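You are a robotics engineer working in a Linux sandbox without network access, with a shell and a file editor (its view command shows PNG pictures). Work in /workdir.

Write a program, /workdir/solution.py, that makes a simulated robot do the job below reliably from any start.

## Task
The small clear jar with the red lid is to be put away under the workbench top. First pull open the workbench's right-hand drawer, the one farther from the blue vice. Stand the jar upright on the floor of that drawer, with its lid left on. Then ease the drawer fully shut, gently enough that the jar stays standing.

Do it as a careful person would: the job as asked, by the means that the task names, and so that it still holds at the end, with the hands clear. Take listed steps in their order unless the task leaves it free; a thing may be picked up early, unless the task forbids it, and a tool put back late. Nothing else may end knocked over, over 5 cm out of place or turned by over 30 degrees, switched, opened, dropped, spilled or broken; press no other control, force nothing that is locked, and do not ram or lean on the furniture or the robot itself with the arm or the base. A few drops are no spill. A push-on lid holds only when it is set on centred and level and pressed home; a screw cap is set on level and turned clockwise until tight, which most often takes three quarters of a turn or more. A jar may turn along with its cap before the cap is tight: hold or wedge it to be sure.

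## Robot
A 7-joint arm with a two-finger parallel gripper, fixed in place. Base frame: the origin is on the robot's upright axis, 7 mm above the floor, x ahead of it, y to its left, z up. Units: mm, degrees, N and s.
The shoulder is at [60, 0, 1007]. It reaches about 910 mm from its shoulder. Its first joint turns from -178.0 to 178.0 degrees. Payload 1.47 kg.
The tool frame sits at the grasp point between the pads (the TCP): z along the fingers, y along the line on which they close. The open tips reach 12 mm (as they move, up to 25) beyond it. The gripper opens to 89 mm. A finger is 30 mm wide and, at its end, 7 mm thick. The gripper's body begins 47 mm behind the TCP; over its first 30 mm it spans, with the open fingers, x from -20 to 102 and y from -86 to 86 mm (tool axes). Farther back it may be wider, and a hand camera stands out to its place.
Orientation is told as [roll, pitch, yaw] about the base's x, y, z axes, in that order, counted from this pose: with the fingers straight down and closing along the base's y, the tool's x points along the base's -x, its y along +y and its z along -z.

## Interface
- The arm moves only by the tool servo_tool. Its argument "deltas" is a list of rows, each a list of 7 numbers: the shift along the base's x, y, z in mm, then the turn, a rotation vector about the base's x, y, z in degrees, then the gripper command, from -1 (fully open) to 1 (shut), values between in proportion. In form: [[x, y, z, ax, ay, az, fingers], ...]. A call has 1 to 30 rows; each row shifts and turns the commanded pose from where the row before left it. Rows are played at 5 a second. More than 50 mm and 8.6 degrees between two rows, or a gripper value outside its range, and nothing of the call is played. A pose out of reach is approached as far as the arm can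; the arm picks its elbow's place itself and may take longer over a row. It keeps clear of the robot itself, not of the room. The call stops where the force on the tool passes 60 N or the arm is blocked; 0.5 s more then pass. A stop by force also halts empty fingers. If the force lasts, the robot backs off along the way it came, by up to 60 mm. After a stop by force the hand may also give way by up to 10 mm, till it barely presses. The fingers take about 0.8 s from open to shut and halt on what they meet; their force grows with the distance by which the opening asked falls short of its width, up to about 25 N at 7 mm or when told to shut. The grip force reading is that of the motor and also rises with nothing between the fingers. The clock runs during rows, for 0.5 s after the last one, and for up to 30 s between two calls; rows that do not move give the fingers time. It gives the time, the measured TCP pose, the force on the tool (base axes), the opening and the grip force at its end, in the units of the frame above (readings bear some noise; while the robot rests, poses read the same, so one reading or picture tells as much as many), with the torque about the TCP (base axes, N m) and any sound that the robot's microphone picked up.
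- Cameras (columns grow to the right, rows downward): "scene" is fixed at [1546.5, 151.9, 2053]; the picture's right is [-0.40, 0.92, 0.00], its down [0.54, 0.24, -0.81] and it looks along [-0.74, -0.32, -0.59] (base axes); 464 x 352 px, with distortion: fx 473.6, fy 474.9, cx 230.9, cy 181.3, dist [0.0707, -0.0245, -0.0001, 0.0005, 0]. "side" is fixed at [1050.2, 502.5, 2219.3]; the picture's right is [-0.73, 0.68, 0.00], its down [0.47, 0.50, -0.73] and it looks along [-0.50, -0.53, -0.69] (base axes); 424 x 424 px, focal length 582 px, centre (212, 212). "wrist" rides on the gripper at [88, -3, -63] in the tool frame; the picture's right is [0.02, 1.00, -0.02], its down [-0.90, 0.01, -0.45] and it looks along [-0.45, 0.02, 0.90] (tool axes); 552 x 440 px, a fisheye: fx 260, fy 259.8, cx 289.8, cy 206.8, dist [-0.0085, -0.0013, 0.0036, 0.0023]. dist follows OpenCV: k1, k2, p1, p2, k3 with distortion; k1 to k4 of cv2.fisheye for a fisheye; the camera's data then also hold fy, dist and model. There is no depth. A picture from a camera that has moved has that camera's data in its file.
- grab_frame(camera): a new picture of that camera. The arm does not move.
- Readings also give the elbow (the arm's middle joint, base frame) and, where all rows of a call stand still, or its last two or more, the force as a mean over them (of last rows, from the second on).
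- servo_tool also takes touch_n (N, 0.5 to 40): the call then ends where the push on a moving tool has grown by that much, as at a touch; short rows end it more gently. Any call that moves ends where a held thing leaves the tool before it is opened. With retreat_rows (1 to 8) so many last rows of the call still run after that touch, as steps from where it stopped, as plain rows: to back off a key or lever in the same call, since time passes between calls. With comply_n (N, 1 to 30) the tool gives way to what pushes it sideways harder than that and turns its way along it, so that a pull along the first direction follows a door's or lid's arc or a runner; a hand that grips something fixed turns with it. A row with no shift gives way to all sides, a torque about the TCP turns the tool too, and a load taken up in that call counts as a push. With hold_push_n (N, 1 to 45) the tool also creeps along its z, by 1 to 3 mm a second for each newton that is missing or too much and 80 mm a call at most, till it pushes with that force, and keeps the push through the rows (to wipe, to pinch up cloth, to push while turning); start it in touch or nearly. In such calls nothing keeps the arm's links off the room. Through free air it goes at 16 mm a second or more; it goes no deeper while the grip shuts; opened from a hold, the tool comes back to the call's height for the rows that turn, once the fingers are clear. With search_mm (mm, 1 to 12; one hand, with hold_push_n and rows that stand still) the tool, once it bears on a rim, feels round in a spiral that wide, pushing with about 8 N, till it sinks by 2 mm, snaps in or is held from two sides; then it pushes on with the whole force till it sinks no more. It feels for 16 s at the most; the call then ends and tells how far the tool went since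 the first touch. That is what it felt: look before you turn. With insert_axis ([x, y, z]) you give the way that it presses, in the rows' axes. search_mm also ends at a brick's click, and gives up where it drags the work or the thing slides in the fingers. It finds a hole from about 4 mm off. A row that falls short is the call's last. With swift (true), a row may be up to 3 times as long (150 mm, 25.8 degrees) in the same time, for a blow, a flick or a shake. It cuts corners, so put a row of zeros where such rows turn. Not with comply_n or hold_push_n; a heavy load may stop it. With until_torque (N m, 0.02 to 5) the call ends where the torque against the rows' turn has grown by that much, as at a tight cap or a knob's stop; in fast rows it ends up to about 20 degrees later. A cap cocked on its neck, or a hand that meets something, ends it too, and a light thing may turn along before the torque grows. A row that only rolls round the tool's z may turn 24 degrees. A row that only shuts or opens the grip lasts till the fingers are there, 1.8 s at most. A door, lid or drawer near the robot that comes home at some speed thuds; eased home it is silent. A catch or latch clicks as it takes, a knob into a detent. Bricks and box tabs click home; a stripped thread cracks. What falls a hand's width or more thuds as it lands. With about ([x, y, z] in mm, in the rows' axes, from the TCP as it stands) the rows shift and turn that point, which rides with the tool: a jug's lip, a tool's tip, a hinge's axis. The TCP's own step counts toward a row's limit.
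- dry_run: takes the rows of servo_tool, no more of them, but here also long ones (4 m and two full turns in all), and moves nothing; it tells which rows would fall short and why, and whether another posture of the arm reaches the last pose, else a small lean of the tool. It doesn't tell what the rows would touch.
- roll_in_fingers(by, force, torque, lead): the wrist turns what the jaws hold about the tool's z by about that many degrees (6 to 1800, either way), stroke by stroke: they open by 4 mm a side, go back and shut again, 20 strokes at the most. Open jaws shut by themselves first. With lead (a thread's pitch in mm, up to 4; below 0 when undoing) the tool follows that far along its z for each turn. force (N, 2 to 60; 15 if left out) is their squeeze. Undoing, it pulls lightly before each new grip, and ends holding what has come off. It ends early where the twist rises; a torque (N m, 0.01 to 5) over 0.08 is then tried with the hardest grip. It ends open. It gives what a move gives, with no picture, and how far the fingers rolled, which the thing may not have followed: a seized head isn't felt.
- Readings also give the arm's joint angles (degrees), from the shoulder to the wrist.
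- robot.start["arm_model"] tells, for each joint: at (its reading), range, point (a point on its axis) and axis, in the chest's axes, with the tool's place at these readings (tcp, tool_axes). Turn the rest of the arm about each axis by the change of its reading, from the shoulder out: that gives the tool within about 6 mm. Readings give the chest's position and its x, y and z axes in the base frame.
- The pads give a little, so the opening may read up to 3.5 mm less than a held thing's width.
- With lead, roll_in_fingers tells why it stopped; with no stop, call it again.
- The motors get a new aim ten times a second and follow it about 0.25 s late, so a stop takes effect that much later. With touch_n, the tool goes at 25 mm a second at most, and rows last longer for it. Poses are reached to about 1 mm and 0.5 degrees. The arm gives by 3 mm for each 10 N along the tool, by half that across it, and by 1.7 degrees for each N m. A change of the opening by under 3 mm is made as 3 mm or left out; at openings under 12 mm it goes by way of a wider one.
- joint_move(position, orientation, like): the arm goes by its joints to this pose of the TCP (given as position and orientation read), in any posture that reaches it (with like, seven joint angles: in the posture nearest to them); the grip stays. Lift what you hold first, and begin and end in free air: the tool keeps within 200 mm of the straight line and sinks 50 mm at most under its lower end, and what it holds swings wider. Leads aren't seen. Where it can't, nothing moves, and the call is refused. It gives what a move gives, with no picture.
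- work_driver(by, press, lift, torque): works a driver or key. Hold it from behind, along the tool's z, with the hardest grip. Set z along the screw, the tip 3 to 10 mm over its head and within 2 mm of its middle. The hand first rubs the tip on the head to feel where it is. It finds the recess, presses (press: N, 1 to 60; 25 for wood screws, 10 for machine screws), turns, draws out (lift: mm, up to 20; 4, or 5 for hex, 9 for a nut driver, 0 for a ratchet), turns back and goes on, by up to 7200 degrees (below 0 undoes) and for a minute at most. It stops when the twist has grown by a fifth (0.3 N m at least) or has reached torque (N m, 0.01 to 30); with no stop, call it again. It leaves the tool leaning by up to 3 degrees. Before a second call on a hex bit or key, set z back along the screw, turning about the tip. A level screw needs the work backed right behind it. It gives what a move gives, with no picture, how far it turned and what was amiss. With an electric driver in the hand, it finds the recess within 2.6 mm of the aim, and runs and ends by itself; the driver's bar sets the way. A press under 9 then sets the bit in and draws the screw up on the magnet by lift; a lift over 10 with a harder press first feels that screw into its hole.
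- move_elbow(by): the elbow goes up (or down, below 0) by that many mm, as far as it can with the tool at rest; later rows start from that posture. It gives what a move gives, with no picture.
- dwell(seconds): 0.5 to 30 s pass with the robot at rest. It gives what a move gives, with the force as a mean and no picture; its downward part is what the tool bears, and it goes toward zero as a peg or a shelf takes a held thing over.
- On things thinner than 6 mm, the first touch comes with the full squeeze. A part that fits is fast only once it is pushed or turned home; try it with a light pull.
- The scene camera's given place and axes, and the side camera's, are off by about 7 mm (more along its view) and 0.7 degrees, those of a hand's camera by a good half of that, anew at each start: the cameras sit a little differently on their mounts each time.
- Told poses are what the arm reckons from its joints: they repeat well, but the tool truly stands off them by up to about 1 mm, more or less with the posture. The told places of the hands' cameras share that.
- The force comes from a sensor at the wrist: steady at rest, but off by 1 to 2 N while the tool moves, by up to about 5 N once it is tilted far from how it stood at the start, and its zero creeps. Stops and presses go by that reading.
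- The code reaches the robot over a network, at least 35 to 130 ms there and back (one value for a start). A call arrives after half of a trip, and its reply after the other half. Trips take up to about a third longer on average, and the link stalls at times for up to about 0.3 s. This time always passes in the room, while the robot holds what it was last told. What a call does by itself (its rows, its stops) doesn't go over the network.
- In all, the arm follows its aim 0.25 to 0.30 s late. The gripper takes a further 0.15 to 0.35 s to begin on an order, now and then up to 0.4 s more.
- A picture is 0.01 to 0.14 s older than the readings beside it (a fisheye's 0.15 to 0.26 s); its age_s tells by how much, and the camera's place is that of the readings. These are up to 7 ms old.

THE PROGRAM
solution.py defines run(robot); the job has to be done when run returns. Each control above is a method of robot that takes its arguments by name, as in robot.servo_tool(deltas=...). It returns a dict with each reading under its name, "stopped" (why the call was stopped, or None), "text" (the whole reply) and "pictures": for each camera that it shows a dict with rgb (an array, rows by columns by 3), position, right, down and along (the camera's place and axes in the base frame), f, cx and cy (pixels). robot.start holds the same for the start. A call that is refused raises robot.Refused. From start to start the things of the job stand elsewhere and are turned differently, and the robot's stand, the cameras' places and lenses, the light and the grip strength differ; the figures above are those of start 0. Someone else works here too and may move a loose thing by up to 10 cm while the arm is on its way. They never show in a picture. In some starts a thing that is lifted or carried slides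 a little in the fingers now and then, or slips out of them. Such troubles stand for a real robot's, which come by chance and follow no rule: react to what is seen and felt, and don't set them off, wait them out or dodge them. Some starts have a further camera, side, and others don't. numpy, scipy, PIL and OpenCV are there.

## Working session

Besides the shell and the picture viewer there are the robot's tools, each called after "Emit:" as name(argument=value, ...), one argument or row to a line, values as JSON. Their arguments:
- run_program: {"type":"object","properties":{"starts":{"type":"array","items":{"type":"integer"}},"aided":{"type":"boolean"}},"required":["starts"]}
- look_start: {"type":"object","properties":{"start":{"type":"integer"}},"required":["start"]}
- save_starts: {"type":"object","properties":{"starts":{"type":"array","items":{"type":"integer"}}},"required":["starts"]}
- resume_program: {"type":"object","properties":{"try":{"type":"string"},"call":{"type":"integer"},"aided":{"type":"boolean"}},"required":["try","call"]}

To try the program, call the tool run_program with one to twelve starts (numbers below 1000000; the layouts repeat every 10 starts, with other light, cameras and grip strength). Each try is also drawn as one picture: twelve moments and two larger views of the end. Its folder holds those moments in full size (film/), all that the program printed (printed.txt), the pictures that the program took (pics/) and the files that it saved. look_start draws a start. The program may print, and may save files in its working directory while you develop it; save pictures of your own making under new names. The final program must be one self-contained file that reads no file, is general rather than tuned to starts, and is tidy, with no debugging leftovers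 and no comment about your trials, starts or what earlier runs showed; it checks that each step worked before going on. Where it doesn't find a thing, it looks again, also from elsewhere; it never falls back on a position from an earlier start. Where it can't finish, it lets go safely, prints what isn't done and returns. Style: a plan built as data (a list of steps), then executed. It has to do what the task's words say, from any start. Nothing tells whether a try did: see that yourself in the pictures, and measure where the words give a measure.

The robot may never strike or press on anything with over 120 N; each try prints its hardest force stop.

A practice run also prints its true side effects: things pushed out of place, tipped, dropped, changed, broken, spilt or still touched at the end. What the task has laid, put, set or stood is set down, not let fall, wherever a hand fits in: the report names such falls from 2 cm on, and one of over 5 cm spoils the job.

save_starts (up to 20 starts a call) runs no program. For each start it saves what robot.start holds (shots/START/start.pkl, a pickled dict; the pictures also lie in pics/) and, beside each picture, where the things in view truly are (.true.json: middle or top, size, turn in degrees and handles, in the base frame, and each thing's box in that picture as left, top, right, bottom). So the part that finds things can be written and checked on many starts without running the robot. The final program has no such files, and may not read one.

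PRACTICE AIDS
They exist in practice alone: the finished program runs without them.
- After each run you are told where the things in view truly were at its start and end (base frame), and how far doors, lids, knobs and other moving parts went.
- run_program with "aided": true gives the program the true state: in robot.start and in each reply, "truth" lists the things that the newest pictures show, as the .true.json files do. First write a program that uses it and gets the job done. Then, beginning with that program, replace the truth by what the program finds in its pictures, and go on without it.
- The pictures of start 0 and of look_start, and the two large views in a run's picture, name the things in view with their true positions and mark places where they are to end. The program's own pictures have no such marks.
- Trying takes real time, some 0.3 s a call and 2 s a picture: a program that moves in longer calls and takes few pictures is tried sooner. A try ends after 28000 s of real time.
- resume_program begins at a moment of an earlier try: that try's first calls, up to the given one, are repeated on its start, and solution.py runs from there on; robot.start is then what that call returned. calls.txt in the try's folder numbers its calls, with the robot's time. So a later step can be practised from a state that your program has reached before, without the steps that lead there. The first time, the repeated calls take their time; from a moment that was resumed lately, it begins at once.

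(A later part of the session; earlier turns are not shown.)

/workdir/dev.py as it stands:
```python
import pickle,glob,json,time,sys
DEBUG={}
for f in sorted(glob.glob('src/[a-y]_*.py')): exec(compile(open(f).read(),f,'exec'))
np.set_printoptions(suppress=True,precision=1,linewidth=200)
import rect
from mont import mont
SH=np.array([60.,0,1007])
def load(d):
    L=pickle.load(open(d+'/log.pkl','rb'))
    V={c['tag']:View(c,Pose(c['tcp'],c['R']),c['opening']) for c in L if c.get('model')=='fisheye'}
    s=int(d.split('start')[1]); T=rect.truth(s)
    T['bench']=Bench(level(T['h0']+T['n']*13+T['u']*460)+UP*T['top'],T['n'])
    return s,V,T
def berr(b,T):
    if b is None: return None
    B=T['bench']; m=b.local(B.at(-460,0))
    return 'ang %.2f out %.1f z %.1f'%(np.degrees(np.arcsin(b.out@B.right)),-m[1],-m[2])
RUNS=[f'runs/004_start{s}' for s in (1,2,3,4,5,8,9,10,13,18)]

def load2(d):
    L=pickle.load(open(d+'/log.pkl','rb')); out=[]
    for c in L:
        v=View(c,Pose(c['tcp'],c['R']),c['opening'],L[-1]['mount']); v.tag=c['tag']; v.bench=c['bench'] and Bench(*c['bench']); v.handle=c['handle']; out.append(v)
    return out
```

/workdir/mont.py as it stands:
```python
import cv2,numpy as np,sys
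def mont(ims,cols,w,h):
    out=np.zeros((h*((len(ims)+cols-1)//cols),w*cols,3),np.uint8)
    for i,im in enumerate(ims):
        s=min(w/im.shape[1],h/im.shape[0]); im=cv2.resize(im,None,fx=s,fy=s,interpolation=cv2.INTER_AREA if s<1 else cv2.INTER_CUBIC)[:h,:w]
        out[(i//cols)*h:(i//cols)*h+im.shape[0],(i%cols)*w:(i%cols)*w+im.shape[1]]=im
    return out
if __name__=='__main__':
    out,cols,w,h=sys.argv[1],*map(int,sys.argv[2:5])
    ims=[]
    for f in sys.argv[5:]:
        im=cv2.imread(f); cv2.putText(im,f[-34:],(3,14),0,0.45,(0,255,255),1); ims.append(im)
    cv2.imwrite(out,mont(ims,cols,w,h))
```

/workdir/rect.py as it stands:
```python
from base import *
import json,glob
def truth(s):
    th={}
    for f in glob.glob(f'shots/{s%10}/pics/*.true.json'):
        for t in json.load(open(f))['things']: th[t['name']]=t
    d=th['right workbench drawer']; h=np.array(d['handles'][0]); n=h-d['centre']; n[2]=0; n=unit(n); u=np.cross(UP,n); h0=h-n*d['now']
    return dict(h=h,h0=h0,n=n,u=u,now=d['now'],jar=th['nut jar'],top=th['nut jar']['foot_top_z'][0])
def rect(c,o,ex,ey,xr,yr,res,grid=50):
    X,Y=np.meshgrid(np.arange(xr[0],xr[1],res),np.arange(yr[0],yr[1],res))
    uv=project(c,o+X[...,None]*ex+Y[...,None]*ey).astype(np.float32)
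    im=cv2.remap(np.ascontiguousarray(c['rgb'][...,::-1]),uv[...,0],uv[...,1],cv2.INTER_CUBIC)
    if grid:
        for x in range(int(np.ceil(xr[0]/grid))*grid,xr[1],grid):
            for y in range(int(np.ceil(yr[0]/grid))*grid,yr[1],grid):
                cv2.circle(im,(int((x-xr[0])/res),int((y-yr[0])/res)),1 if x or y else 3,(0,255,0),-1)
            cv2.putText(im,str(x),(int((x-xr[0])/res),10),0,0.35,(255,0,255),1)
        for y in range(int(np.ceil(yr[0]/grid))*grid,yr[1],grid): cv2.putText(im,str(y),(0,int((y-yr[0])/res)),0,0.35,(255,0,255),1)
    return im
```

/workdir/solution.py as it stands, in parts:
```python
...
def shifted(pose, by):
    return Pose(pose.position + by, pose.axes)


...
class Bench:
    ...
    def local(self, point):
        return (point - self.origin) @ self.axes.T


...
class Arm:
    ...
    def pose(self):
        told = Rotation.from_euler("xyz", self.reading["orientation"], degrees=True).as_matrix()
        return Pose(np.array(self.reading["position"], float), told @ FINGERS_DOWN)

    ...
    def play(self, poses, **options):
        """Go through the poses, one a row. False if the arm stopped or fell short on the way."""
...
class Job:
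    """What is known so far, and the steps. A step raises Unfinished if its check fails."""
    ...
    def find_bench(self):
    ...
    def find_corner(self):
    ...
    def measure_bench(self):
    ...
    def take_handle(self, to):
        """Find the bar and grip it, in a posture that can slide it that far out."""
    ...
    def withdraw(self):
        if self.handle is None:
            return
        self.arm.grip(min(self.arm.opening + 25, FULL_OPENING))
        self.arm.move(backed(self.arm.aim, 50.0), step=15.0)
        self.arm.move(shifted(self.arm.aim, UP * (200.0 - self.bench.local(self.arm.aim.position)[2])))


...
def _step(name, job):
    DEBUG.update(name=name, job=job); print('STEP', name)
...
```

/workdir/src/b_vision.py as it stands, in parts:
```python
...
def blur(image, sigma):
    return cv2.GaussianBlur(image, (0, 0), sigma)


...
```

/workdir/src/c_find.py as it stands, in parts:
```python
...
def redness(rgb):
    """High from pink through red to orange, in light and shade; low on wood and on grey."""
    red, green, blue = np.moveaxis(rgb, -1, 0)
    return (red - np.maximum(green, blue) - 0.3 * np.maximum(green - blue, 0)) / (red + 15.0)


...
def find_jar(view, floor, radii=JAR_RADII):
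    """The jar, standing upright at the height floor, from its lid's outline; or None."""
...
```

Emit:
run_program(
  starts=[21,23,24,25,27,29,30,31,32,33,34,35],
)

```text
start 21: the program ran to its end; ended at 142 s after 101 calls; force stops 0; side effects: none; picture: runs/007_start21/film.png
truly, at the start (base frame, mm): right workbench drawer middle [655.0, -646.0, 731.0], slid to 0.0 (shut 0.0, open 544.0); nut jar middle [495.0, -648.0, 899.0], turned -134.0 degrees; jar lid middle [495.0, -648.0, 938.0], turned -134.0 degrees
truly, at the end (base frame, mm): right workbench drawer middle [655.0, -646.0, 731.0], slid to -0.0 (shut 0.0, open 544.0); nut jar middle [626.0, -614.0, 746.0], turned -130.0 degrees; jar lid middle [626.0, -614.0, 785.0], turned -130.0 degrees; cross screwdriver middle [647.0, -669.0, 872.0], turned 53.0 degrees; hammer middle [903.0, -490.0, 871.0], turned -161.0 degrees
truly, parts that move: right workbench drawer slides from 0 (shut) to 544 (open) mm: 0 at the start, 0 to 302.4 on the way, -0 at the end; started screw turns from 0 (shut) to 1656 (open) degrees: 0 at the start, 0 to 0 on the way, 0 at the end

start 23: the program ran to its end; ended at 140 s after 100 calls; force stops 0; side effects: none; picture: runs/007_start23/film.png
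truly, at the start (base frame, mm): right workbench drawer middle [148.0, -892.0, 731.0], slid to 0.0 (shut 0.0, open 544.0); nut jar middle [144.0, -803.0, 894.0], turned 154.0 degrees
truly, at the end (base frame, mm): right workbench drawer middle [148.0, -892.0, 731.0], slid to -0.0 (shut 0.0, open 544.0); nut jar middle [155.0, -867.0, 741.0], turned 149.0 degrees; cross screwdriver middle [128.0, -911.0, 872.0], turned -23.0 degrees; hammer middle [405.0, -931.0, 870.0], turned 158.0 degrees; jar lid middle [155.0, -867.0, 776.0], turned 149.0 degrees; spent battery tub middle [-181.0, -776.0, 891.0], turned 170.0 degrees
truly, parts that move: right workbench drawer slides from 0 (shut) to 544 (open) mm: 0 at the start, 0 to 320.9 on the way, -0 at the end; started screw turns from 0 (shut) to 1656 (open) degrees: 0 at the start, 0 to 0 on the way, 0 at the end; parts scale tare button slides from 0 (shut) to 2 (open) mm: -0 at the start, -0 to -0 on the way, -0 at the end

start 24: the program ran to its end; ended at 137 s after 100 calls; force stops 0; side effects: none; picture: runs/007_start24/film.png
truly, at the start (base frame, mm): right workbench drawer middle [95.0, -837.0, 741.0], slid to 75.7 (shut 0.0, open 544.0); nut jar middle [173.0, -752.0, 904.0], turned 180.0 degrees; jar lid middle [173.0, -752.0, 939.0], turned 180.0 degrees
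truly, at the end (base frame, mm): right workbench drawer middle [92.0, -913.0, 741.0], slid to -0.0 (shut 0.0, open 544.0); cross screwdriver middle [80.0, -907.0, 882.0], turned -25.0 degrees; hammer middle [380.0, -966.0, 881.0], turned 157.0 degrees
truly, parts that move: right workbench drawer slides from 0 (shut) to 544 (open) mm: 75.7 at the start, -0 to 334.6 on the way, -0 at the end; started screw turns from 0 (shut) to 1656 (open) degrees: 0 at the start, 0 to 0 on the way, 0 at the end; started nail slides from 0 (shut) to 24 (open) mm: 0 at the start, 0 to 0 on the way, 0 at the end

start 25: the program ran to its end; ended at 138 s after 103 calls; force stops 0; side effects: none; picture: runs/007_start25/film.png
truly, at the start (base frame, mm): right workbench drawer middle [212.0, -804.0, 734.0], slid to 85.5 (shut 0.0, open 544.0); nut jar middle [268.0, -752.0, 899.0], turned -94.0 degrees
truly, at the end (base frame, mm): right workbench drawer middle [218.0, -890.0, 734.0], slid to -0.0 (shut 0.0, open 544.0); nut jar middle [219.0, -866.0, 746.0], turned -105.0 degrees; cross screwdriver middle [234.0, -902.0, 874.0], turned 43.0 degrees; jar lid middle [219.0, -866.0, 782.0], turned -105.0 degrees; hammer middle [491.0, -924.0, 873.0], turned -177.0 degrees
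truly, parts that move: right workbench drawer slides from 0 (shut) to 544 (open) mm: 85.5 at the start, -0 to 337.1 on the way, -0 at the end; started screw turns from 0 (shut) to 1656 (open) degrees: 0 at the start, 0 to 0 on the way, 0 at the end

start 27: the program ran to its end; ended at 157 s after 104 calls; force stops 0; side effects: none; picture: runs/007_start27/film.png
truly, at the start (base frame, mm): right workbench drawer middle [748.0, -389.0, 742.0], slid to 62.8 (shut 0.0, open 544.0); nut jar middle [596.0, -561.0, 905.0], turned 111.0 degrees; jar lid middle [596.0, -561.0, 941.0], turned 111.0 degrees
truly, at the end (base frame, mm): right workbench drawer middle [797.0, -428.0, 742.0], slid to 0.0 (shut 0.0, open 544.0); nut jar middle [753.0, -391.0, 752.0], turned 116.0 degrees; cross screwdriver middle [794.0, -420.0, 883.0], turned 60.0 degrees; jar lid middle [753.0, -391.0, 788.0], turned 116.0 degrees; hammer middle [1036.0, -236.0, 881.0], turned -137.0 degrees
truly, parts that move: right workbench drawer slides from 0 (shut) to 544 (open) mm: 62.8 at the start, -0 to 277.4 on the way, 0 at the end

start 29: the program ran to its end; ended at 140 s after 100 calls; force stops 0; side effects: none; picture: runs/007_start29/film.png
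truly, at the start (base frame, mm): right workbench drawer middle [137.0, -927.0, 733.0], slid to 0.0 (shut 0.0, open 544.0); nut jar middle [54.0, -840.0, 900.0], turned -133.0 degrees; jar lid middle [54.0, -840.0, 939.0], turned -133.0 degrees
truly, at the end (base frame, mm): right workbench drawer middle [137.0, -927.0, 733.0], slid to -0.0 (shut 0.0, open 544.0); nut jar middle [136.0, -927.0, 747.0], turned -135.0 degrees; hammer middle [401.0, -973.0, 873.0], turned 177.0 degrees; jar lid middle [136.0, -927.0, 786.0], turned -135.0 degrees; cross screwdriver middle [75.0, -960.0, 874.0], turned 47.0 degrees; sanding block middle [-62.0, -944.0, 873.0], turned 144.0 degrees
truly, parts that move: right workbench drawer slides from 0 (shut) to 544 (open) mm: 0 at the start, 0 to 327.6 on the way, -0 at the end; started screw turns from 0 (shut) to 1656 (open) degrees: 0 at the start, 0 to 0 on the way, 0 at the end

start 30: the program ran to its end; ended at 145 s after 100 calls; force stops 0; side effects: none; picture: runs/007_start30/film.png
truly, at the start (base frame, mm): right workbench drawer middle [192.0, -897.0, 728.0], slid to 0.0 (shut 0.0, open 544.0); nut jar middle [285.0, -822.0, 893.0], turned 76.0 degrees
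truly, at the end (base frame, mm): right workbench drawer middle [192.0, -897.0, 728.0], slid to 0.0 (shut 0.0, open 544.0); nut jar middle [189.0, -907.0, 740.0], turned 62.0 degrees; cross screwdriver middle [167.0, -913.0, 867.0], turned -12.0 degrees; jar lid middle [189.0, -907.0, 777.0], turned 62.0 degrees; hammer middle [469.0, -901.0, 868.0], turned -156.0 degrees
truly, parts that move: right workbench drawer slides from 0 (shut) to 544 (open) mm: 0 at the start, 0 to 326 on the way, 0 at the end; started screw turns from 0 (shut) to 1656 (open) degrees: 0 at the start, 0 to 0 on the way, 0 at the end; started nail slides from 0 (shut) to 24 (open) mm: 0 at the start, 0 to 0 on the way, 0 at the end; parts scale tare button slides from 0 (shut) to 2 (open) mm: -0 at the start, -0 to -0 on the way, -0 at the end

start 31: the program ran to its end; ended at 148 s after 101 calls; force stops 0; side effects: none; picture: runs/007_start31/film.png
truly, at the start (base frame, mm): right workbench drawer middle [655.0, -646.0, 731.0], slid to 0.0 (shut 0.0, open 544.0); nut jar middle [495.0, -648.0, 899.0], turned -134.0 degrees; jar lid middle [495.0, -648.0, 938.0], turned -134.0 degrees
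truly, at the end (base frame, mm): right workbench drawer middle [655.0, -646.0, 731.0], slid to 0.0 (shut 0.0, open 544.0); nut jar middle [625.0, -613.0, 746.0], turned -129.0 degrees; jar lid middle [625.0, -613.0, 785.0], turned -129.0 degrees; cross screwdriver middle [647.0, -669.0, 872.0], turned 53.0 degrees; hammer middle [903.0, -490.0, 871.0], turned -161.0 degrees
truly, parts that move: right workbench drawer slides from 0 (shut) to 544 (open) mm: 0 at the start, 0 to 301.8 on the way, 0 at the end; started screw turns from 0 (shut) to 1656 (open) degrees: 0 at the start, 0 to 0 on the way, 0 at the end

start 32: the program ran to its end; ended at 143 s after 103 calls; force stops 0; side effects: none; picture: runs/007_start32/film.png
truly, at the start (base frame, mm): right workbench drawer middle [752.0, 548.0, 742.0], slid to 0.0 (shut 0.0, open 544.0); nut jar middle [590.0, 458.0, 907.0], turned -76.0 degrees
truly, at the end (base frame, mm): right workbench drawer middle [752.0, 548.0, 742.0], slid to -0.0 (shut 0.0, open 544.0); nut jar middle [727.0, 525.0, 754.0], turned -79.0 degrees; cross screwdriver middle [728.0, 557.0, 882.0], turned 168.0 degrees; jar lid middle [727.0, 525.0, 791.0], turned -79.0 degrees; hammer middle [623.0, 757.0, 882.0], turned -38.0 degrees; sanding block middle [885.0, 431.0, 882.0], turned -78.0 degrees
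truly, parts that move: right workbench drawer slides from 0 (shut) to 544 (open) mm: 0 at the start, 0 to 318.2 on the way, -0 at the end

start 33: the program ran to its end; ended at 150 s after 100 calls; force stops 0; side effects: none; picture: runs/007_start33/film.png
truly, at the start (base frame, mm): right workbench drawer middle [148.0, -892.0, 731.0], slid to 0.0 (shut 0.0, open 544.0); nut jar middle [144.0, -803.0, 894.0], turned 154.0 degrees
truly, at the end (base frame, mm): right workbench drawer middle [148.0, -892.0, 731.0], slid to -0.0 (shut 0.0, open 544.0); nut jar middle [146.0, -869.0, 741.0], turned 148.0 degrees; cross screwdriver middle [128.0, -911.0, 872.0], turned -23.0 degrees; hammer middle [405.0, -931.0, 870.0], turned 158.0 degrees; jar lid middle [146.0, -869.0, 776.0], turned 148.0 degrees; spent battery tub middle [-181.0, -776.0, 891.0], turned 170.0 degrees
truly, parts that move: right workbench drawer slides from 0 (shut) to 544 (open) mm: 0 at the start, 0 to 324.6 on the way, -0 at the end; started screw turns from 0 (shut) to 1656 (open) degrees: 0 at the start, 0 to 0 on the way, 0 at the end; parts scale tare button slides from 0 (shut) to 2 (open) mm: -0 at the start, -0 to -0 on the way, -0 at the end; started nail slides from 0 (shut) to 24 (open) mm: 0 at the start, 0 to 0 on the way, 0 at the end

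start 34: the program ran to its end; ended at 147 s after 101 calls; force stops 0; side effects: none; picture: runs/007_start34/film.png
truly, at the start (base frame, mm): right workbench drawer middle [95.0, -837.0, 741.0], slid to 75.7 (shut 0.0, open 544.0); nut jar middle [172.0, -752.0, 904.0], turned 180.0 degrees; jar lid middle [172.0, -752.0, 939.0], turned 180.0 degrees
truly, at the end (base frame, mm): right workbench drawer middle [92.0, -913.0, 741.0], slid to -0.0 (shut 0.0, open 544.0); nut jar middle [93.0, -891.0, 751.0], turned 168.0 degrees; cross screwdriver middle [79.0, -907.0, 882.0], turned -25.0 degrees; jar lid middle [93.0, -891.0, 786.0], turned 168.0 degrees; hammer middle [380.0, -966.0, 881.0], turned 157.0 degrees
truly, parts that move: right workbench drawer slides from 0 (shut) to 544 (open) mm: 75.7 at the start, -0 to 338.2 on the way, -0 at the end; started screw turns from 0 (shut) to 1656 (open) degrees: 0 at the start, 0 to 0 on the way, 0 at the end

start 35: the program ran to its end; ended at 142 s after 101 calls; force stops 0; side effects: none; picture: runs/007_start35/film.png
truly, at the start (base frame, mm): right workbench drawer middle [212.0, -804.0, 734.0], slid to 85.5 (shut 0.0, open 544.0); nut jar middle [268.0, -752.0, 899.0], turned -94.0 degrees; jar lid middle [268.0, -752.0, 935.0], turned -94.0 degrees
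truly, at the end (base frame, mm): right workbench drawer middle [218.0, -890.0, 734.0], slid to -0.0 (shut 0.0, open 544.0); nut jar middle [205.0, -872.0, 746.0], turned -106.0 degrees; cross screwdriver middle [234.0, -902.0, 874.0], turned 43.0 degrees; jar lid middle [205.0, -872.0, 782.0], turned -106.0 degrees; hammer middle [491.0, -924.0, 873.0], turned -177.0 degrees; sanding block middle [57.0, -940.0, 874.0], turned 163.0 degrees; spent battery tub middle [-120.0, -817.0, 893.0], turned -140.0 degrees
truly, parts that move: right workbench drawer slides from 0 (shut) to 544 (open) mm: 85.5 at the start, -0 to 342.8 on the way, -0 at the end; started screw turns from 0 (shut) to 1656 (open) degrees: 0 at the start, 0 to 0 on the way, 0 at the end
```

```bash
cd /workdir; cat > sm.py <<'E'
import sys,re,numpy as np
np.set_printoptions(suppress=True,precision=1,linewidth=200)
for d in sys.argv[1:]:
    t=open(d+'/printed.txt').read(); step=''; F={}; notes=[]
    for l in t.split('\n'):
        if l.startswith('STEP'): step=l[5:9]
        m=re.search(r' F \[([^\]]*)\]',l)
        if m:
            f=np.array(m[1].replace(',',' ').split(),float)
            if np.linalg.norm(f)>max(4,np.linalg.norm(F.get(step,0))): F[step]=f.round()
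        if l.startswith('DOWN'): notes.append('down %.1f'%float(l.split()[1]))
        if l.startswith('BENCH'): notes.append('agree %s %.2f'%(l.split()[-2],float(l.split()[-1])))
        if l.startswith('GAP') and step=='set ': notes.append('gap %.0f %.0f %.0f'%tuple(map(float,l.split()[1:4])))
        if 'HEARD' in l: notes.append(step+':'+l.split('HEARD')[1].split()[0])
        if l.startswith(('Could','Not done','refused','would','Trace')): notes.append(l[:110])
    ev=[min(map(float,x.split())) for x in re.findall(r'HANDLE.*\[([^\]]*)\]\n',t)]
    print(d[5:],*[f'{k}{v}' for k,v in F.items()],'ev',min(ev or [0]),*notes,'' if 'Done:' in t else 'NOT DONE')
E
python3 sm.py runs/006* runs/007*; grep -h '^JAR' runs/007_start2[457]/printed.txt runs/007_start32/printed.txt | cut -c1-120
```

```text
006_start20 pull[ 5. -4. 14.] ease[1. 5. 1.] ev 24.0 agree 817 0.47 gap 44 38 116 down 0.0 
006_start22 pull[  1. -18. -14.] ease[ 1. 18.  6.] ev 42.0 agree 641 0.72 gap 26 69 133 down -0.3 
006_start26 pull[ 5. -2. 15.] ease[1. 4. 5.] ev 41.0 agree 845 0.30 gap 26 69 101 down 9.3 
006_start28 pull[ 2. -1.  7.] ease[2. 4. 8.] ev 30.0 agree 817 0.53 gap 26 69 102 down 0.4 
007_start21 pull[  5. -11.   3.] ease[ 0. 13. 10.] ev 43.0 agree 771 0.33 gap 26 69 132 down 0.7 ease:click 
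007_start23 pull[ 4. -4. 17.] ease[-2.  4.  3.] ev 40.0 agree 837 0.34 gap 30 62 140 down -0.0 ease:click 
007_start24 pull[  0.   0. -30.] ease[2. 0. 4.] ev 39.0 agree 714 0.40 gap 26 69 155 down 0.4 ease:click 
007_start25 pull[ -6.  -0. -36.] ev 33.0 refused [-76.9 -27.4 -30.  126.7 -25.5  39.   18.2] refused [-54.9 -35.9 -45.  124.9 -44.1  46.8  30.8] agree 753 0.50 gap 26 69 162 down -0.2 ease:click 
007_start27 pull[  1.   1. -26.] ease[1. 3. 6.] ev 48.0 agree 755 0.38 gap 26 69 97 down 6.2 ease:click 
007_start29 pull[ 0. -4.  5.] ease[0. 5. 7.] ev 40.0 agree 755 0.33 gap 40 45 126 down 0.7 ease:click 
007_start30 pull[ 6. -7.  9.] ease[3. 9. 8.] ev 40.0 agree 859 0.52 gap 44 38 110 down 0.3 ease:click 
007_start31 pull[ -0. -10.  -4.] ease[ 0. 10.  6.] ev 46.0 agree 745 0.30 gap 26 69 134 down 5.1 ease:click 
007_start32 pull[ 1. -0. -8.] ev 41.0 agree 550 0.62 gap 26 69 145 down 0.4 ease:click 
007_start33 pull[ 6. -3. 12.] ease[2. 3. 4.] ev 46.0 agree 757 0.48 gap 30 62 143 down 1.2 ease:click 
007_start34 pull[ -5.  -0. -35.] ease[-5.  1.  2.] ev 44.0 agree 648 0.48 gap 26 69 163 down -0.0 ease:click 
007_start35 ease[  1.   2. -12.] ev 34.0 agree 775 0.51 gap 26 69 161 down -0.9 ease:click 
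JAR Jar(top=array([ 172.6, -752.1,  944.3]), radius=np.float64(28.966872285886264)) 0.006818352729118359
JAR Jar(top=array([ 172.2, -751.8,  944.3]), radius=np.float64(28.964649833173958)) 0.002886661389122106
JAR Jar(top=array([ 111.8, -557.2,  791.3]), radius=np.float64(28.99377702635694)) 0.003641852377815046
JAR Jar(top=array([ 267.7, -752.5,  941.4]), radius=np.float64(30.218968433705108)) 0.00913793342952779
JAR Jar(top=array([ 267.4, -752. ,  941.4]), radius=np.float64(30.232229115537127)) 0.0029907652630802657
JAR Jar(top=array([ 193.8, -531.2,  787.6]), radius=np.float64(29.94071322391703)) 0.004367825026462522
JAR None 0.04
JAR Jar(top=array([ 595.8, -561.7,  946.6]), radius=np.float64(29.638342600487412)) 0.021208582972910183
JAR Jar(top=array([ 594.9, -561.2,  946.9]), radius=np.float64(29.771443195678234)) 0.006122116902273546
JAR Jar(top=array([ 540.6, -221.4,  793.3]), radius=np.float64(29.536278835699658)) 0.0034082280712889965
JAR None 0.04
JAR Jar(top=array([590.2, 459.4, 949.3]), radius=np.float64(30.44189069497613)) 0.011022582518601663
JAR Jar(top=array([590.8, 457.8, 949.8]), radius=np.float64(30.605019141847038)) 0.0027583913267274916
JAR Jar(top=array([480. , 325.3, 796. ]), radius=np.float64(30.33857475487833)) 0.002561991949213403
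```

```bash
cd /workdir && cat > t7.py <<'E'
from dev import *
ims=[]
for d in sys.argv[1:]:
    V=load2(d); b=V[-1].bench; out=[]
    for i,v in enumerate(V):
        if i in(1,2,3,4) or 'the jar' in v.tag and 'set' not in v.tag:
            DEBUG['fits']=[]; j=find_jar(v,b.origin[2]-153*('see' in v.tag)); out.append('%d:%s'%(i,'%.0f'%(DEBUG['err']*1000) if j else '--'))
            if j is None and 'find the jar' in v.tag:
                print(d,i,DEBUG['fits']); ims+= [v.rgb[...,::-1].astype(np.uint8),cv2.applyColorMap(np.clip(redness(blur(v.rgb,0.8))*400,0,255).astype(np.uint8),cv2.COLORMAP_JET)]
    print(d,*out)
if ims: cv2.imwrite('m1.png',mont(ims,4,460,367))
E
python3 t7.py runs/006* runs/007*
```

```text
runs/006_start20 1:13 2:12 3:18 4:8 11:10 12:20 13:2 15:7
runs/006_start22 1:14 2:12 3:15 4:7 11:13 12:4 13:9 15:5
runs/006_start26 1:9 2:7 3:34 4:23 11:8 12:3 13:-- 15:5
runs/006_start28 1:16 2:12 3:16 4:16 11:11 12:4 13:-- 15:6
runs/007_start21 1:7 2:6 3:8 4:23 11:7 12:3 13:15 15:4
runs/007_start23 1:8 2:8 3:11 4:34 11:8 12:3 13:18 15:5
runs/007_start24 1:8 2:10 3:14 4:8 11:7 12:3 13:8 15:4
runs/007_start25 1:12 2:9 3:35 4:8 11:9 12:3 13:15 15:4
runs/007_start27 11 [(487, -225, 124.9, 0.0), (479, -232, 124.9, 0.0), (683, -292, 124.9, 0.0), (687, -534, 38.1, 0.281), (601, -553, 39.9, 0.602), (603, -554, 39.3, 0.553)]
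runs/007_start27 1:-- 2:-- 3:-- 4:-- 11:-- 12:21 13:6 14:6 16:3
runs/007_start29 1:13 2:16 3:10 4:17 11:8 12:8 13:-- 15:4
runs/007_start30 1:10 2:10 3:11 4:9 11:9 12:17 13:2 15:7
runs/007_start31 1:8 2:7 3:9 4:17 11:7 12:3 13:-- 15:5
runs/007_start32 11 [(591, 458, 30.6, 0.047), (800, 428, 23.4, 0.352), (710, 431, 146.2, 0.0), (486, 280, 125.0, 0.0), (591, 458, 30.6, 0.089), (591, 458, 30.5, 0.093)]
runs/007_start32 1:30 2:11 3:9 4:8 11:-- 12:11 13:3 14:19 16:3
runs/007_start33 1:8 2:9 3:6 4:30 11:7 12:4 13:15 15:5
runs/007_start34 1:13 2:9 3:13 4:7 11:10 12:3 13:6 15:5
runs/007_start35 1:12 2:9 3:38 4:9 11:15 12:3 13:7 15:4
```

View /workdir/m1.png

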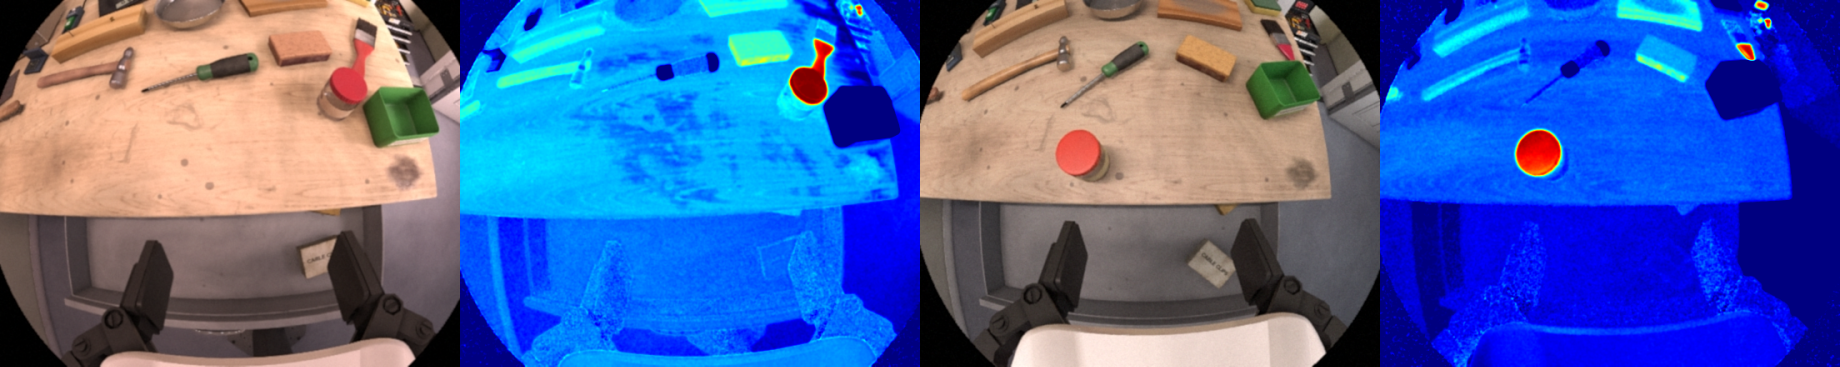

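```bash
cd /workdir && cat > lm2.py <<'E'
import sys,pickle,cv2,numpy as np
from mont import mont
out,cols,w=sys.argv[1],int(sys.argv[2]),int(sys.argv[3]); ims=[]
for a in sys.argv[4:]:
    d,idx=a.split(':'); L=pickle.load(open('runs/'+d+'/log.pkl','rb'))
    ii=range(*map(int,idx.split('..'))) if '..' in idx else map(int,idx.split(','))
    for i in ii:
        if i>=len(L): break
        c=L[i]; im=c['rgb'][...,::-1].copy(); cv2.putText(im,d+' '+c['tag'],(3,16),0,0.6,(0,255,255),1); ims.append(im)
cv2.imwrite(out,mont(ims,cols,w,w*440//552))
E
python3 lm2.py m1.png 5 380 007_start27:12,13,14,15 007_start24:16 006_start26:13,14 007_start31:13,14 007_start24:19; grep -A12 'snap 8' runs/007_start25/printed.txt | cut -c1-150;  grep -A12 'snap 8' runs/007_start23/printed.txt | cut -c1-150;  grep -A12 'snap 8' runs/006_start22/printed.txt | cut -c1-150; grep -A10 'snap 18' runs/006_start22/printed.txt | cut -c1-150
```

```text
  snap 8
HANDLE [-450.2   71.2  -96. ] [ 196.2 -570.8  763.2] [49. 39. 33.]
  t 37.1 9 p [-452.6   76.1  -91.7] err [-0.  -0.2  0.1] F [-0.6 -0.4  0.2] op 32.0 0.0 J [ -54   33  -16  119 -111   29   44] {'touch_n': 8.0}  
  t 38.5 1 p [-452.5   77.5  -94.7] err [-0.2  1.2 -2.9] F [-0.4  0.5 -1.7] op 12.0 25.9 J [ -54   33  -16  119 -111   28   44]   
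  t 40.5 7 p [-452.4  125.4  -93.9] err [-0.2  0.1 -2.9] F [-0.7  0.6 -7.9] op 12.0 25.8 J [ -53   27  -17  126 -100   24   32]   
  t 42.6 8 p [-452.4  192.7  -92.3] err [-0.4  2.1 -2. ] F [ -2.1  -0.  -16.6] op 12.4 26.3 J [-53  18 -15 137 -82  24  10]   
  t 44.8 8 p [-452.7  260.2  -92.3] err [-0.2  3.2 -2. ] F [ -2.9   0.3 -27.7] op 12.0 25.9 J [-50  10 -15 148 -86  27  18]   
  t 47.0 8 p [-452.3  327.3  -92.2] err [-0.6  3.9 -1.9] F [ -5.7  -0.1 -36.3] op 12.0 25.6 J [-46   1 -12 159 -86  31  23]   
  t 49.4 1 p [-452.   329.7  -91.8] err [-1.1  6.3 -1.5] F [-0.2 -0.2  0. ] op 32.0 0.0 J [-46   1 -12 159 -85  30  22]   
  t 50.6 3 p [-465.9  343.1  -58. ] err [-0.5  1.  -0.2] F [-0.1 -0.3 -0.2] op 32.0 0.1 J [-43  -9 -10 162 -74  36  14]   
  t 51.5 2 p [-465.7  342.7  -58.1] err [-0.6  0.6 -0.3] F [-0.1 -0.3 -0.1] op 32.0 0.0 J [-43  -9 -10 162 -74  36  14]   
  snap 9
HANDLE [-450.2  321.5  -96. ] [ 178.4 -321.2  763.2] [52.]
  snap 8
HANDLE [-460.8  -10.5  -99.8] [ 154.1 -654.4  755.7] [40. 60. 71.]
  t 36.6 10 p [-463.7   -4.2  -98.6] err [ 0.6 -0.1 -0.3] F [-1.   0.5 -1.6] op 31.5 0.0 J [ -57   50  -14  109 -130   56   76] {'touch_n': 8.0}  
  t 38.0 1 p [-463.6   -4.1  -98.6] err [ 0.5  0.  -0.3] F [-0.3  0.5 -1.9] op 11.0 27.3 J [ -57   49  -14  109 -130   56   76]   
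  t 40.6 10 p [-463.2   58.2  -93.8] err [ 0.1 -1.6  2.2] F [ 0.9 -4.   0.3] op 12.2 27.7 J [ -59   36  -15  118 -121   34   57]   
  t 43.7 12 p [-463.6  141.3  -89.4] err [ 0.5 -3.6  5.1] F [ 1.7 -3.1  5.9] op 12.5 27.5 J [-58  24 -16 130 -96  24  27]   
  t 46.7 12 p [-463.8  226.5  -87.5] err [ 0.7 -4.3  6.5] F [ 3.  -3.3 12.9] op 12.5 27.5 J [-56  13 -15 144 -87  25  19]   
  t 49.8 12 p [-463.8  313.4  -87.8] err [ 0.7 -4.   6.2] F [ 4.3 -3.7 16.8] op 12.5 28.3 J [-51   2 -12 158 -88  31  26]   
  t 51.6 1 p [-463.7  313.7  -87.8] err [ 0.6 -3.7  6.2] F [-0.7 -0.2 -0.6] op 31.9 0.0 J [-51   2 -12 158 -88  31  26]   
  t 52.9 3 p [-478.   337.3  -61.7] err [ 1.2  1.1 -0.2] F [-0.3  0.2 -1.1] op 31.9 0.1 J [-48  -7 -10 162 -75  35  16]   
  t 53.9 2 p [-477.9  336.9  -61.8] err [ 1.1  0.7 -0.3] F [-0.3  0.1 -1.2] op 31.9 0.1 J [-48  -7 -10 162 -75  35  16]   
  snap 9
HANDLE [-460.8  309.7  -99.8] [ 153.3 -334.2  755.7] [43.]
  snap 8
HANDLE [-472.8  -14.2 -100.5] [569.  401.1 766.9] [44. 59. 68.]
  t 39.7 10 p [-474.5   -8.3 -100. ] err [ 0.7 -0.2 -0.9] F [ 0.6 -0.3 -0.8] op 31.7 0.1 J [  43   43    4  117 -148   63   73] {'touch_n': 8.0}  
  t 41.9 1 p [-474.5   -8.  -100.2] err [ 0.5 -0.4 -1.1] F [ 1.  -0.3 -0.8] op 11.2 28.0 J [  43   43    4  117 -148   63   73]    mean force: [0.87, 
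  t 44.5 10 p [-474.5   45.2  -96.8] err [8.  5.5 0.2] F [  1.1 -18.2 -13.9] op 11.6 27.5 J [  41   31    4  123 -138   41   57]   
  t 47.7 12 p [-474.4  126.3  -93. ] err [9.9 6.9 2.3] F [  0.3 -20.  -10.4] op 11.9 28.0 J [  42   20    1  133 -117   26   32]   
  t 50.7 12 p [-474.4  209.1  -91.1] err [10.8  7.6  3.7] F [  1.3 -18.9  -8.8] op 12.5 27.8 J [  42    9    0  146 -106   23   19]   
  t 53.7 12 p [-474.   293.5  -91.2] err [11.3  7.6  3.6] F [  1.9 -20.  -10.2] op 12.5 27.9 J [  42   -3    1  161 -111   24   26]   
  t 55.8 1 p [-474.   293.5  -91.2] err [11.3  7.6  3.6] F [ 0.3 -0.  -0.5] op 32.0 0.0 J [  42   -3    1  161 -111   24   26]    mean force: [0.1, -0
  t 57.8 3 p [-488.4  324.4  -62.1] err [1.4 0.6 0.1] F [ 0.   0.1 -0.5] op 32.0 0.0 J [ 43 -17   3 170 -90  23   8]   
  t 58.8 2 p [-488.4  324.4  -62.1] err [1.4 0.6 0.1] F [ 0.   0.  -0.4] op 32.0 0.0 J [ 43 -17   3 170 -91  23   8]    mean force: [-0.06, 0.02, -0.4
  snap 9
HANDLE [-472.8  291.  -100.5] [330.2 210.8 766.9] [42.]
  snap 18
HANDLE [-466.8  285.8 -101.2] [338.1 209.5 766.2] [53. 58. 54.]
  t 116.8 11 p [-468.8  289.4  -96.1] err [-0.  -0.5 -0.6] F [ 0.2  0.  -0.7] op 31.7 0.1 J [  67   -1  -25  160 -110   23   24] {'touch_n': 8.0}  
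  t 118.0 1 p [-468.7  289.8  -96.3] err [-0.3 -0.8 -0.8] F [ 0.4  1.1 -0.9] op 12.5 27.9 J [  67   -1  -25  160 -111   23   24]    mean force: [-0.28
  t 124.6 30 p [-468.9  113.3  -98.2] err [-7.4 -6.2 -1.6] F [ 0.8 17.9  5.5] op 11.9 28.2 J [  61   24  -20  130 -127   22   48]   
  t 128.4 16 p [-469.6   12.3 -101.5] err [-8.  -5.8 -1.8] F [-0.5 18.3  4.8] op 11.2 28.1 J [  59   42  -13  120 -146   56   81]   
  t 132.0 21 p [-469.5  -13.8 -101.1] err [-18.9 -14.5  -1.4] F [-0.8  1.7 -1.5] op 11.2 27.7 J [  58   44  -12  114 -145   54   80] {'touch_n': 15.0}
  t 133.2 1 p [-468.6  -14.7 -100.3] err [ 1.3 -0.2  0.8] F [ 0.6 -0.1 -1.1] op 31.7 0.1 J [  58   44  -12  114 -145   54   80]    mean force: [-0.21,
  t 134.4 3 p [-482.5   21.8  -90.1] err [1.1 0.1 1.8] F [ 0.4 -0.5 -0.9] op 31.7 0.0 J [  60   39  -11  123 -144   58   80]   
  t 135.4 2 p [-482.2   21.7  -90.6] err [ 1.4 -0.1  1.3] F [ 0.4 -0.2 -1. ] op 31.7 0.0 J [  60   39  -11  123 -144   58   80]    mean force: [0.5, -
  snap 19
```

View /workdir/m1.png

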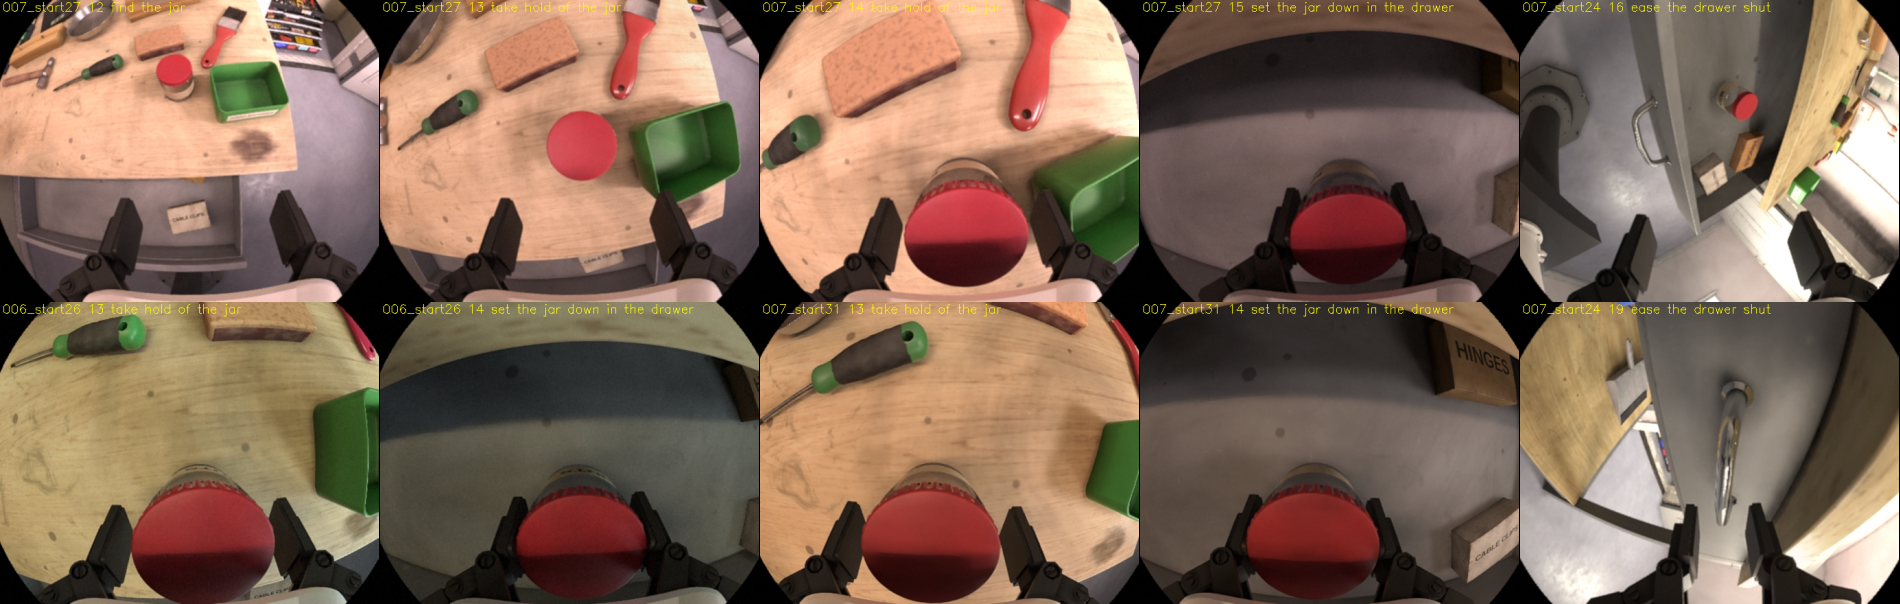

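```bash
cd /workdir && cp solution.py good_v1_dev.py && cat >> solution.py <<'E'

def run(robot):
    job = Job(robot); _step('x', job)
    DEBUG['show'] = lambda *a: None; DEBUG['print'] = lambda *a: None
    job.find_bench(); job.find_corner(); job.measure_bench(); job.take_handle(300)
    def go(d, n):
        out = []
        for i in range(n):
            job.arm.play([shifted(job.arm.aim, d * job.bench.out)])
            f = job.bench.axes @ job.arm.reading['force']
            out.append('%.1f:%.0f' % (job.bench.local(job.arm.pose.position)[1], f[1]))
            if abs(f[1]) > 48: break
        print(*out)
    go(-2.0, 12)
    go(2.0, 30)
    job.withdraw()
E
```

```text
(no output)
```

Emit:
run_program(
  starts=[22,21,10,23,29],
  aided=true,
)

```text
start 22: the program ran to its end; ended at 82 s after 82 calls; force stops 0; side effects: none; picture: runs/008_start22/film.png
truly, at the start (base frame, mm): right workbench drawer middle [752.0, 548.0, 742.0], slid to 0.0 (shut 0.0, open 544.0); nut jar middle [590.0, 458.0, 907.0], turned -76.0 degrees
truly, at the end (base frame, mm): right workbench drawer middle [727.0, 528.0, 742.0], slid to 32.1 (shut 0.0, open 544.0); nut jar middle [590.0, 458.0, 907.0], turned -76.0 degrees; jar lid middle [590.0, 458.0, 944.0], turned -76.0 degrees; cross screwdriver middle [728.0, 557.0, 882.0], turned 168.0 degrees; hammer middle [623.0, 757.0, 882.0], turned -38.0 degrees; sanding block middle [885.0, 431.0, 882.0], turned -78.0 degrees
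truly, parts that move: right workbench drawer slides from 0 (shut) to 544 (open) mm: 0 at the start, 0 to 32.1 on the way, 32.1 at the end
STEP x
  snap 0
  snap 1
  snap 2
  snap 3
  snap 4
  snap 5
  snap 6
  snap 7
  snap 8
-7.5:4 -7.5:8 -7.6:13 -7.6:17 -7.6:22 -7.6:26 -7.8:30 -7.8:35 -7.8:40 -8.1:46 -9.8:45 -12.3:46
-12.3:40 -12.3:34 -12.3:30 -12.3:25 -12.3:20 -12.3:15 -12.3:12 -12.3:6 -12.3:3 -12.3:-1 -12.3:-7 -12.3:-12 -12.3:-14 -12.2:-20 -11.7:-23 -10.7:-27 -10.0:-30 -8.3:-31 -6.2:-29 -2.2:-27 -0.6:-25 2.0:-24 6.0:-20 8.2:-19 10.3:-19 12.5:-19 14.9:-19 17.0:-18 17.7:-19 19.8:-18

start 21: the program ran to its end; ended at 80 s after 82 calls; force stops 0; side effects: none; picture: runs/008_start21/film.png
truly, at the start (base frame, mm): right workbench drawer middle [655.0, -646.0, 731.0], slid to 0.0 (shut 0.0, open 544.0); nut jar middle [495.0, -648.0, 899.0], turned -134.0 degrees; jar lid middle [495.0, -648.0, 938.0], turned -134.0 degrees
truly, at the end (base frame, mm): right workbench drawer middle [630.0, -613.0, 731.0], slid to 41.3 (shut 0.0, open 544.0); nut jar middle [495.0, -648.0, 899.0], turned -134.0 degrees; jar lid middle [495.0, -648.0, 938.0], turned -134.0 degrees; cross screwdriver middle [647.0, -669.0, 872.0], turned 53.0 degrees; hammer middle [903.0, -490.0, 871.0], turned -161.0 degrees
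truly, parts that move: right workbench drawer slides from 0 (shut) to 544 (open) mm: 0 at the start, 0 to 41.3 on the way, 41.3 at the end; started screw turns from 0 (shut) to 1656 (open) degrees: 0 at the start, 0 to 0 on the way, 0 at the end
STEP x
  snap 0
  snap 1
  snap 2
  snap 3
  snap 4
  snap 5
  snap 6
  snap 7
  snap 8
-7.5:5 -7.5:11 -7.5:15 -7.5:20 -7.5:25 -7.6:29 -9.0:29 -10.9:29 -13.1:29 -14.4:30 -16.2:29 -17.7:30
-18.0:27 -18.0:22 -18.0:17 -18.0:12 -18.0:7 -18.0:3 -18.0:-1 -17.9:-5 -17.9:-11 -17.5:-13 -16.6:-16 -16.1:-19 -14.7:-23 -13.2:-22 -9.8:-19 -7.9:-18 -4.8:-15 -1.7:-14 0.8:-11 4.0:-11 6.1:-11 8.3:-11 9.9:-11 11.9:-11 13.8:-10 15.4:-10 17.6:-10 19.5:-10 21.1:-11 23.2:-11

start 10: the program ran to its end; ended at 81 s after 82 calls; force stops 0; side effects: none; picture: runs/008_start10/film.png
truly, at the start (base frame, mm): right workbench drawer middle [192.0, -897.0, 728.0], slid to 0.0 (shut 0.0, open 544.0); nut jar middle [285.0, -822.0, 893.0], turned 76.0 degrees
truly, at the end (base frame, mm): right workbench drawer middle [192.0, -864.0, 728.0], slid to 33.3 (shut 0.0, open 544.0); nut jar middle [285.0, -822.0, 893.0], turned 76.0 degrees; jar lid middle [285.0, -822.0, 930.0], turned 76.0 degrees; cross screwdriver middle [167.0, -913.0, 867.0], turned -12.0 degrees; hammer middle [469.0, -901.0, 868.0], turned -156.0 degrees
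truly, parts that move: right workbench drawer slides from 0 (shut) to 544 (open) mm: 0 at the start, 0 to 33.3 on the way, 33.3 at the end
STEP x
  snap 0
  snap 1
  snap 2
  snap 3
  snap 4
  snap 5
  snap 6
  snap 7
  snap 8
-4.5:9 -4.5:12 -4.5:18 -4.6:24 -4.6:30 -4.9:32 -6.6:32 -8.5:33 -10.7:31 -12.0:32 -13.8:33 -15.7:32
-15.7:25 -15.7:23 -15.8:16 -15.8:12 -15.8:8 -15.8:4 -15.8:-1 -15.7:-4 -15.7:-10 -15.1:-15 -14.3:-17 -13.9:-20 -13.1:-23 -11.2:-23 -9.9:-23 -7.9:-24 -6.1:-24 -3.9:-23 -0.9:-21 2.8:-18 4.9:-17 8.2:-15 10.5:-13 12.2:-12 14.7:-12 17.4:-12 19.3:-11 21.2:-12 23.3:-12 25.0:-11

start 23: the program ran to its end; ended at 81 s after 82 calls; force stops 0; side effects: none; picture: runs/008_start23/film.png
truly, at the start (base frame, mm): right workbench drawer middle [148.0, -892.0, 731.0], slid to 0.0 (shut 0.0, open 544.0); nut jar middle [144.0, -803.0, 894.0], turned 154.0 degrees
truly, at the end (base frame, mm): right workbench drawer middle [148.0, -851.0, 731.0], slid to 40.3 (shut 0.0, open 544.0); nut jar middle [144.0, -803.0, 894.0], turned 154.0 degrees; jar lid middle [144.0, -803.0, 929.0], turned 154.0 degrees; cross screwdriver middle [128.0, -911.0, 872.0], turned -23.0 degrees; hammer middle [405.0, -931.0, 870.0], turned 158.0 degrees; spent battery tub middle [-181.0, -776.0, 891.0], turned 170.0 degrees
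truly, parts that move: right workbench drawer slides from 0 (shut) to 544 (open) mm: 0 at the start, 0 to 40.3 on the way, 40.3 at the end
STEP x
  snap 0
  snap 1
  snap 2
  snap 3
  snap 4
  snap 5
  snap 6
  snap 7
  snap 8
-3.1:5 -3.1:10 -3.1:15 -3.1:20 -3.1:25 -3.2:30 -3.2:35 -3.2:39 -3.4:44 -4.9:43 -7.0:43 -8.5:46
-8.8:39 -8.8:34 -8.8:29 -8.8:23 -8.8:21 -8.8:16 -8.8:11 -8.8:7 -8.8:2 -8.7:-3 -7.8:-5 -6.9:-7 -5.6:-10 -3.2:-9 -0.2:-7 2.1:-7 3.4:-6 7.0:-4 9.6:-4 11.2:-3 13.3:-3 15.2:-3 17.1:-3 19.3:-3 21.2:-4 23.5:-2 25.9:-2 27.7:-3 29.7:-3 31.7:-2

start 29: the program ran to its end; ended at 79 s after 82 calls; force stops 0; side effects: none; picture: runs/008_start29/film.png
truly, at the start (base frame, mm): right workbench drawer middle [137.0, -927.0, 733.0], slid to 0.0 (shut 0.0, open 544.0); nut jar middle [54.0, -840.0, 900.0], turned -133.0 degrees; jar lid middle [54.0, -840.0, 939.0], turned -133.0 degrees
truly, at the end (base frame, mm): right workbench drawer middle [139.0, -878.0, 733.0], slid to 49.4 (shut 0.0, open 544.0); nut jar middle [54.0, -840.0, 900.0], turned -133.0 degrees; jar lid middle [54.0, -840.0, 939.0], turned -133.0 degrees; cross screwdriver middle [75.0, -960.0, 874.0], turned 47.0 degrees; hammer middle [401.0, -973.0, 873.0], turned 177.0 degrees; sanding block middle [-62.0, -944.0, 873.0], turned 144.0 degrees
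truly, parts that move: right workbench drawer slides from 0 (shut) to 544 (open) mm: 0 at the start, 0 to 49.7 on the way, 49.4 at the end
STEP x
  snap 0
  snap 1
  snap 2
  snap 3
  snap 4
  snap 5
  snap 6
  snap 7
  snap 8
-8.1:6 -8.1:11 -8.1:17 -8.4:20 -11.0:20 -12.0:21 -13.8:20 -16.0:21 -17.7:21 -19.5:20 -21.0:21 -23.3:21
-23.4:15 -23.4:10 -23.4:5 -23.4:-0 -23.1:-5 -22.5:-7 -21.6:-11 -20.7:-14 -18.5:-13 -16.2:-12 -14.0:-11 -11.3:-9 -8.8:-8 -6.1:-6 -3.7:-4 -1.0:-5 0.7:-4 2.5:-4 5.0:-4 6.3:-4 9.1:-5 11.0:-4 12.4:-4 15.0:-5 16.6:-4 18.9:-4 20.5:-4 23.1:-5 24.6:-5 26.4:-5
```

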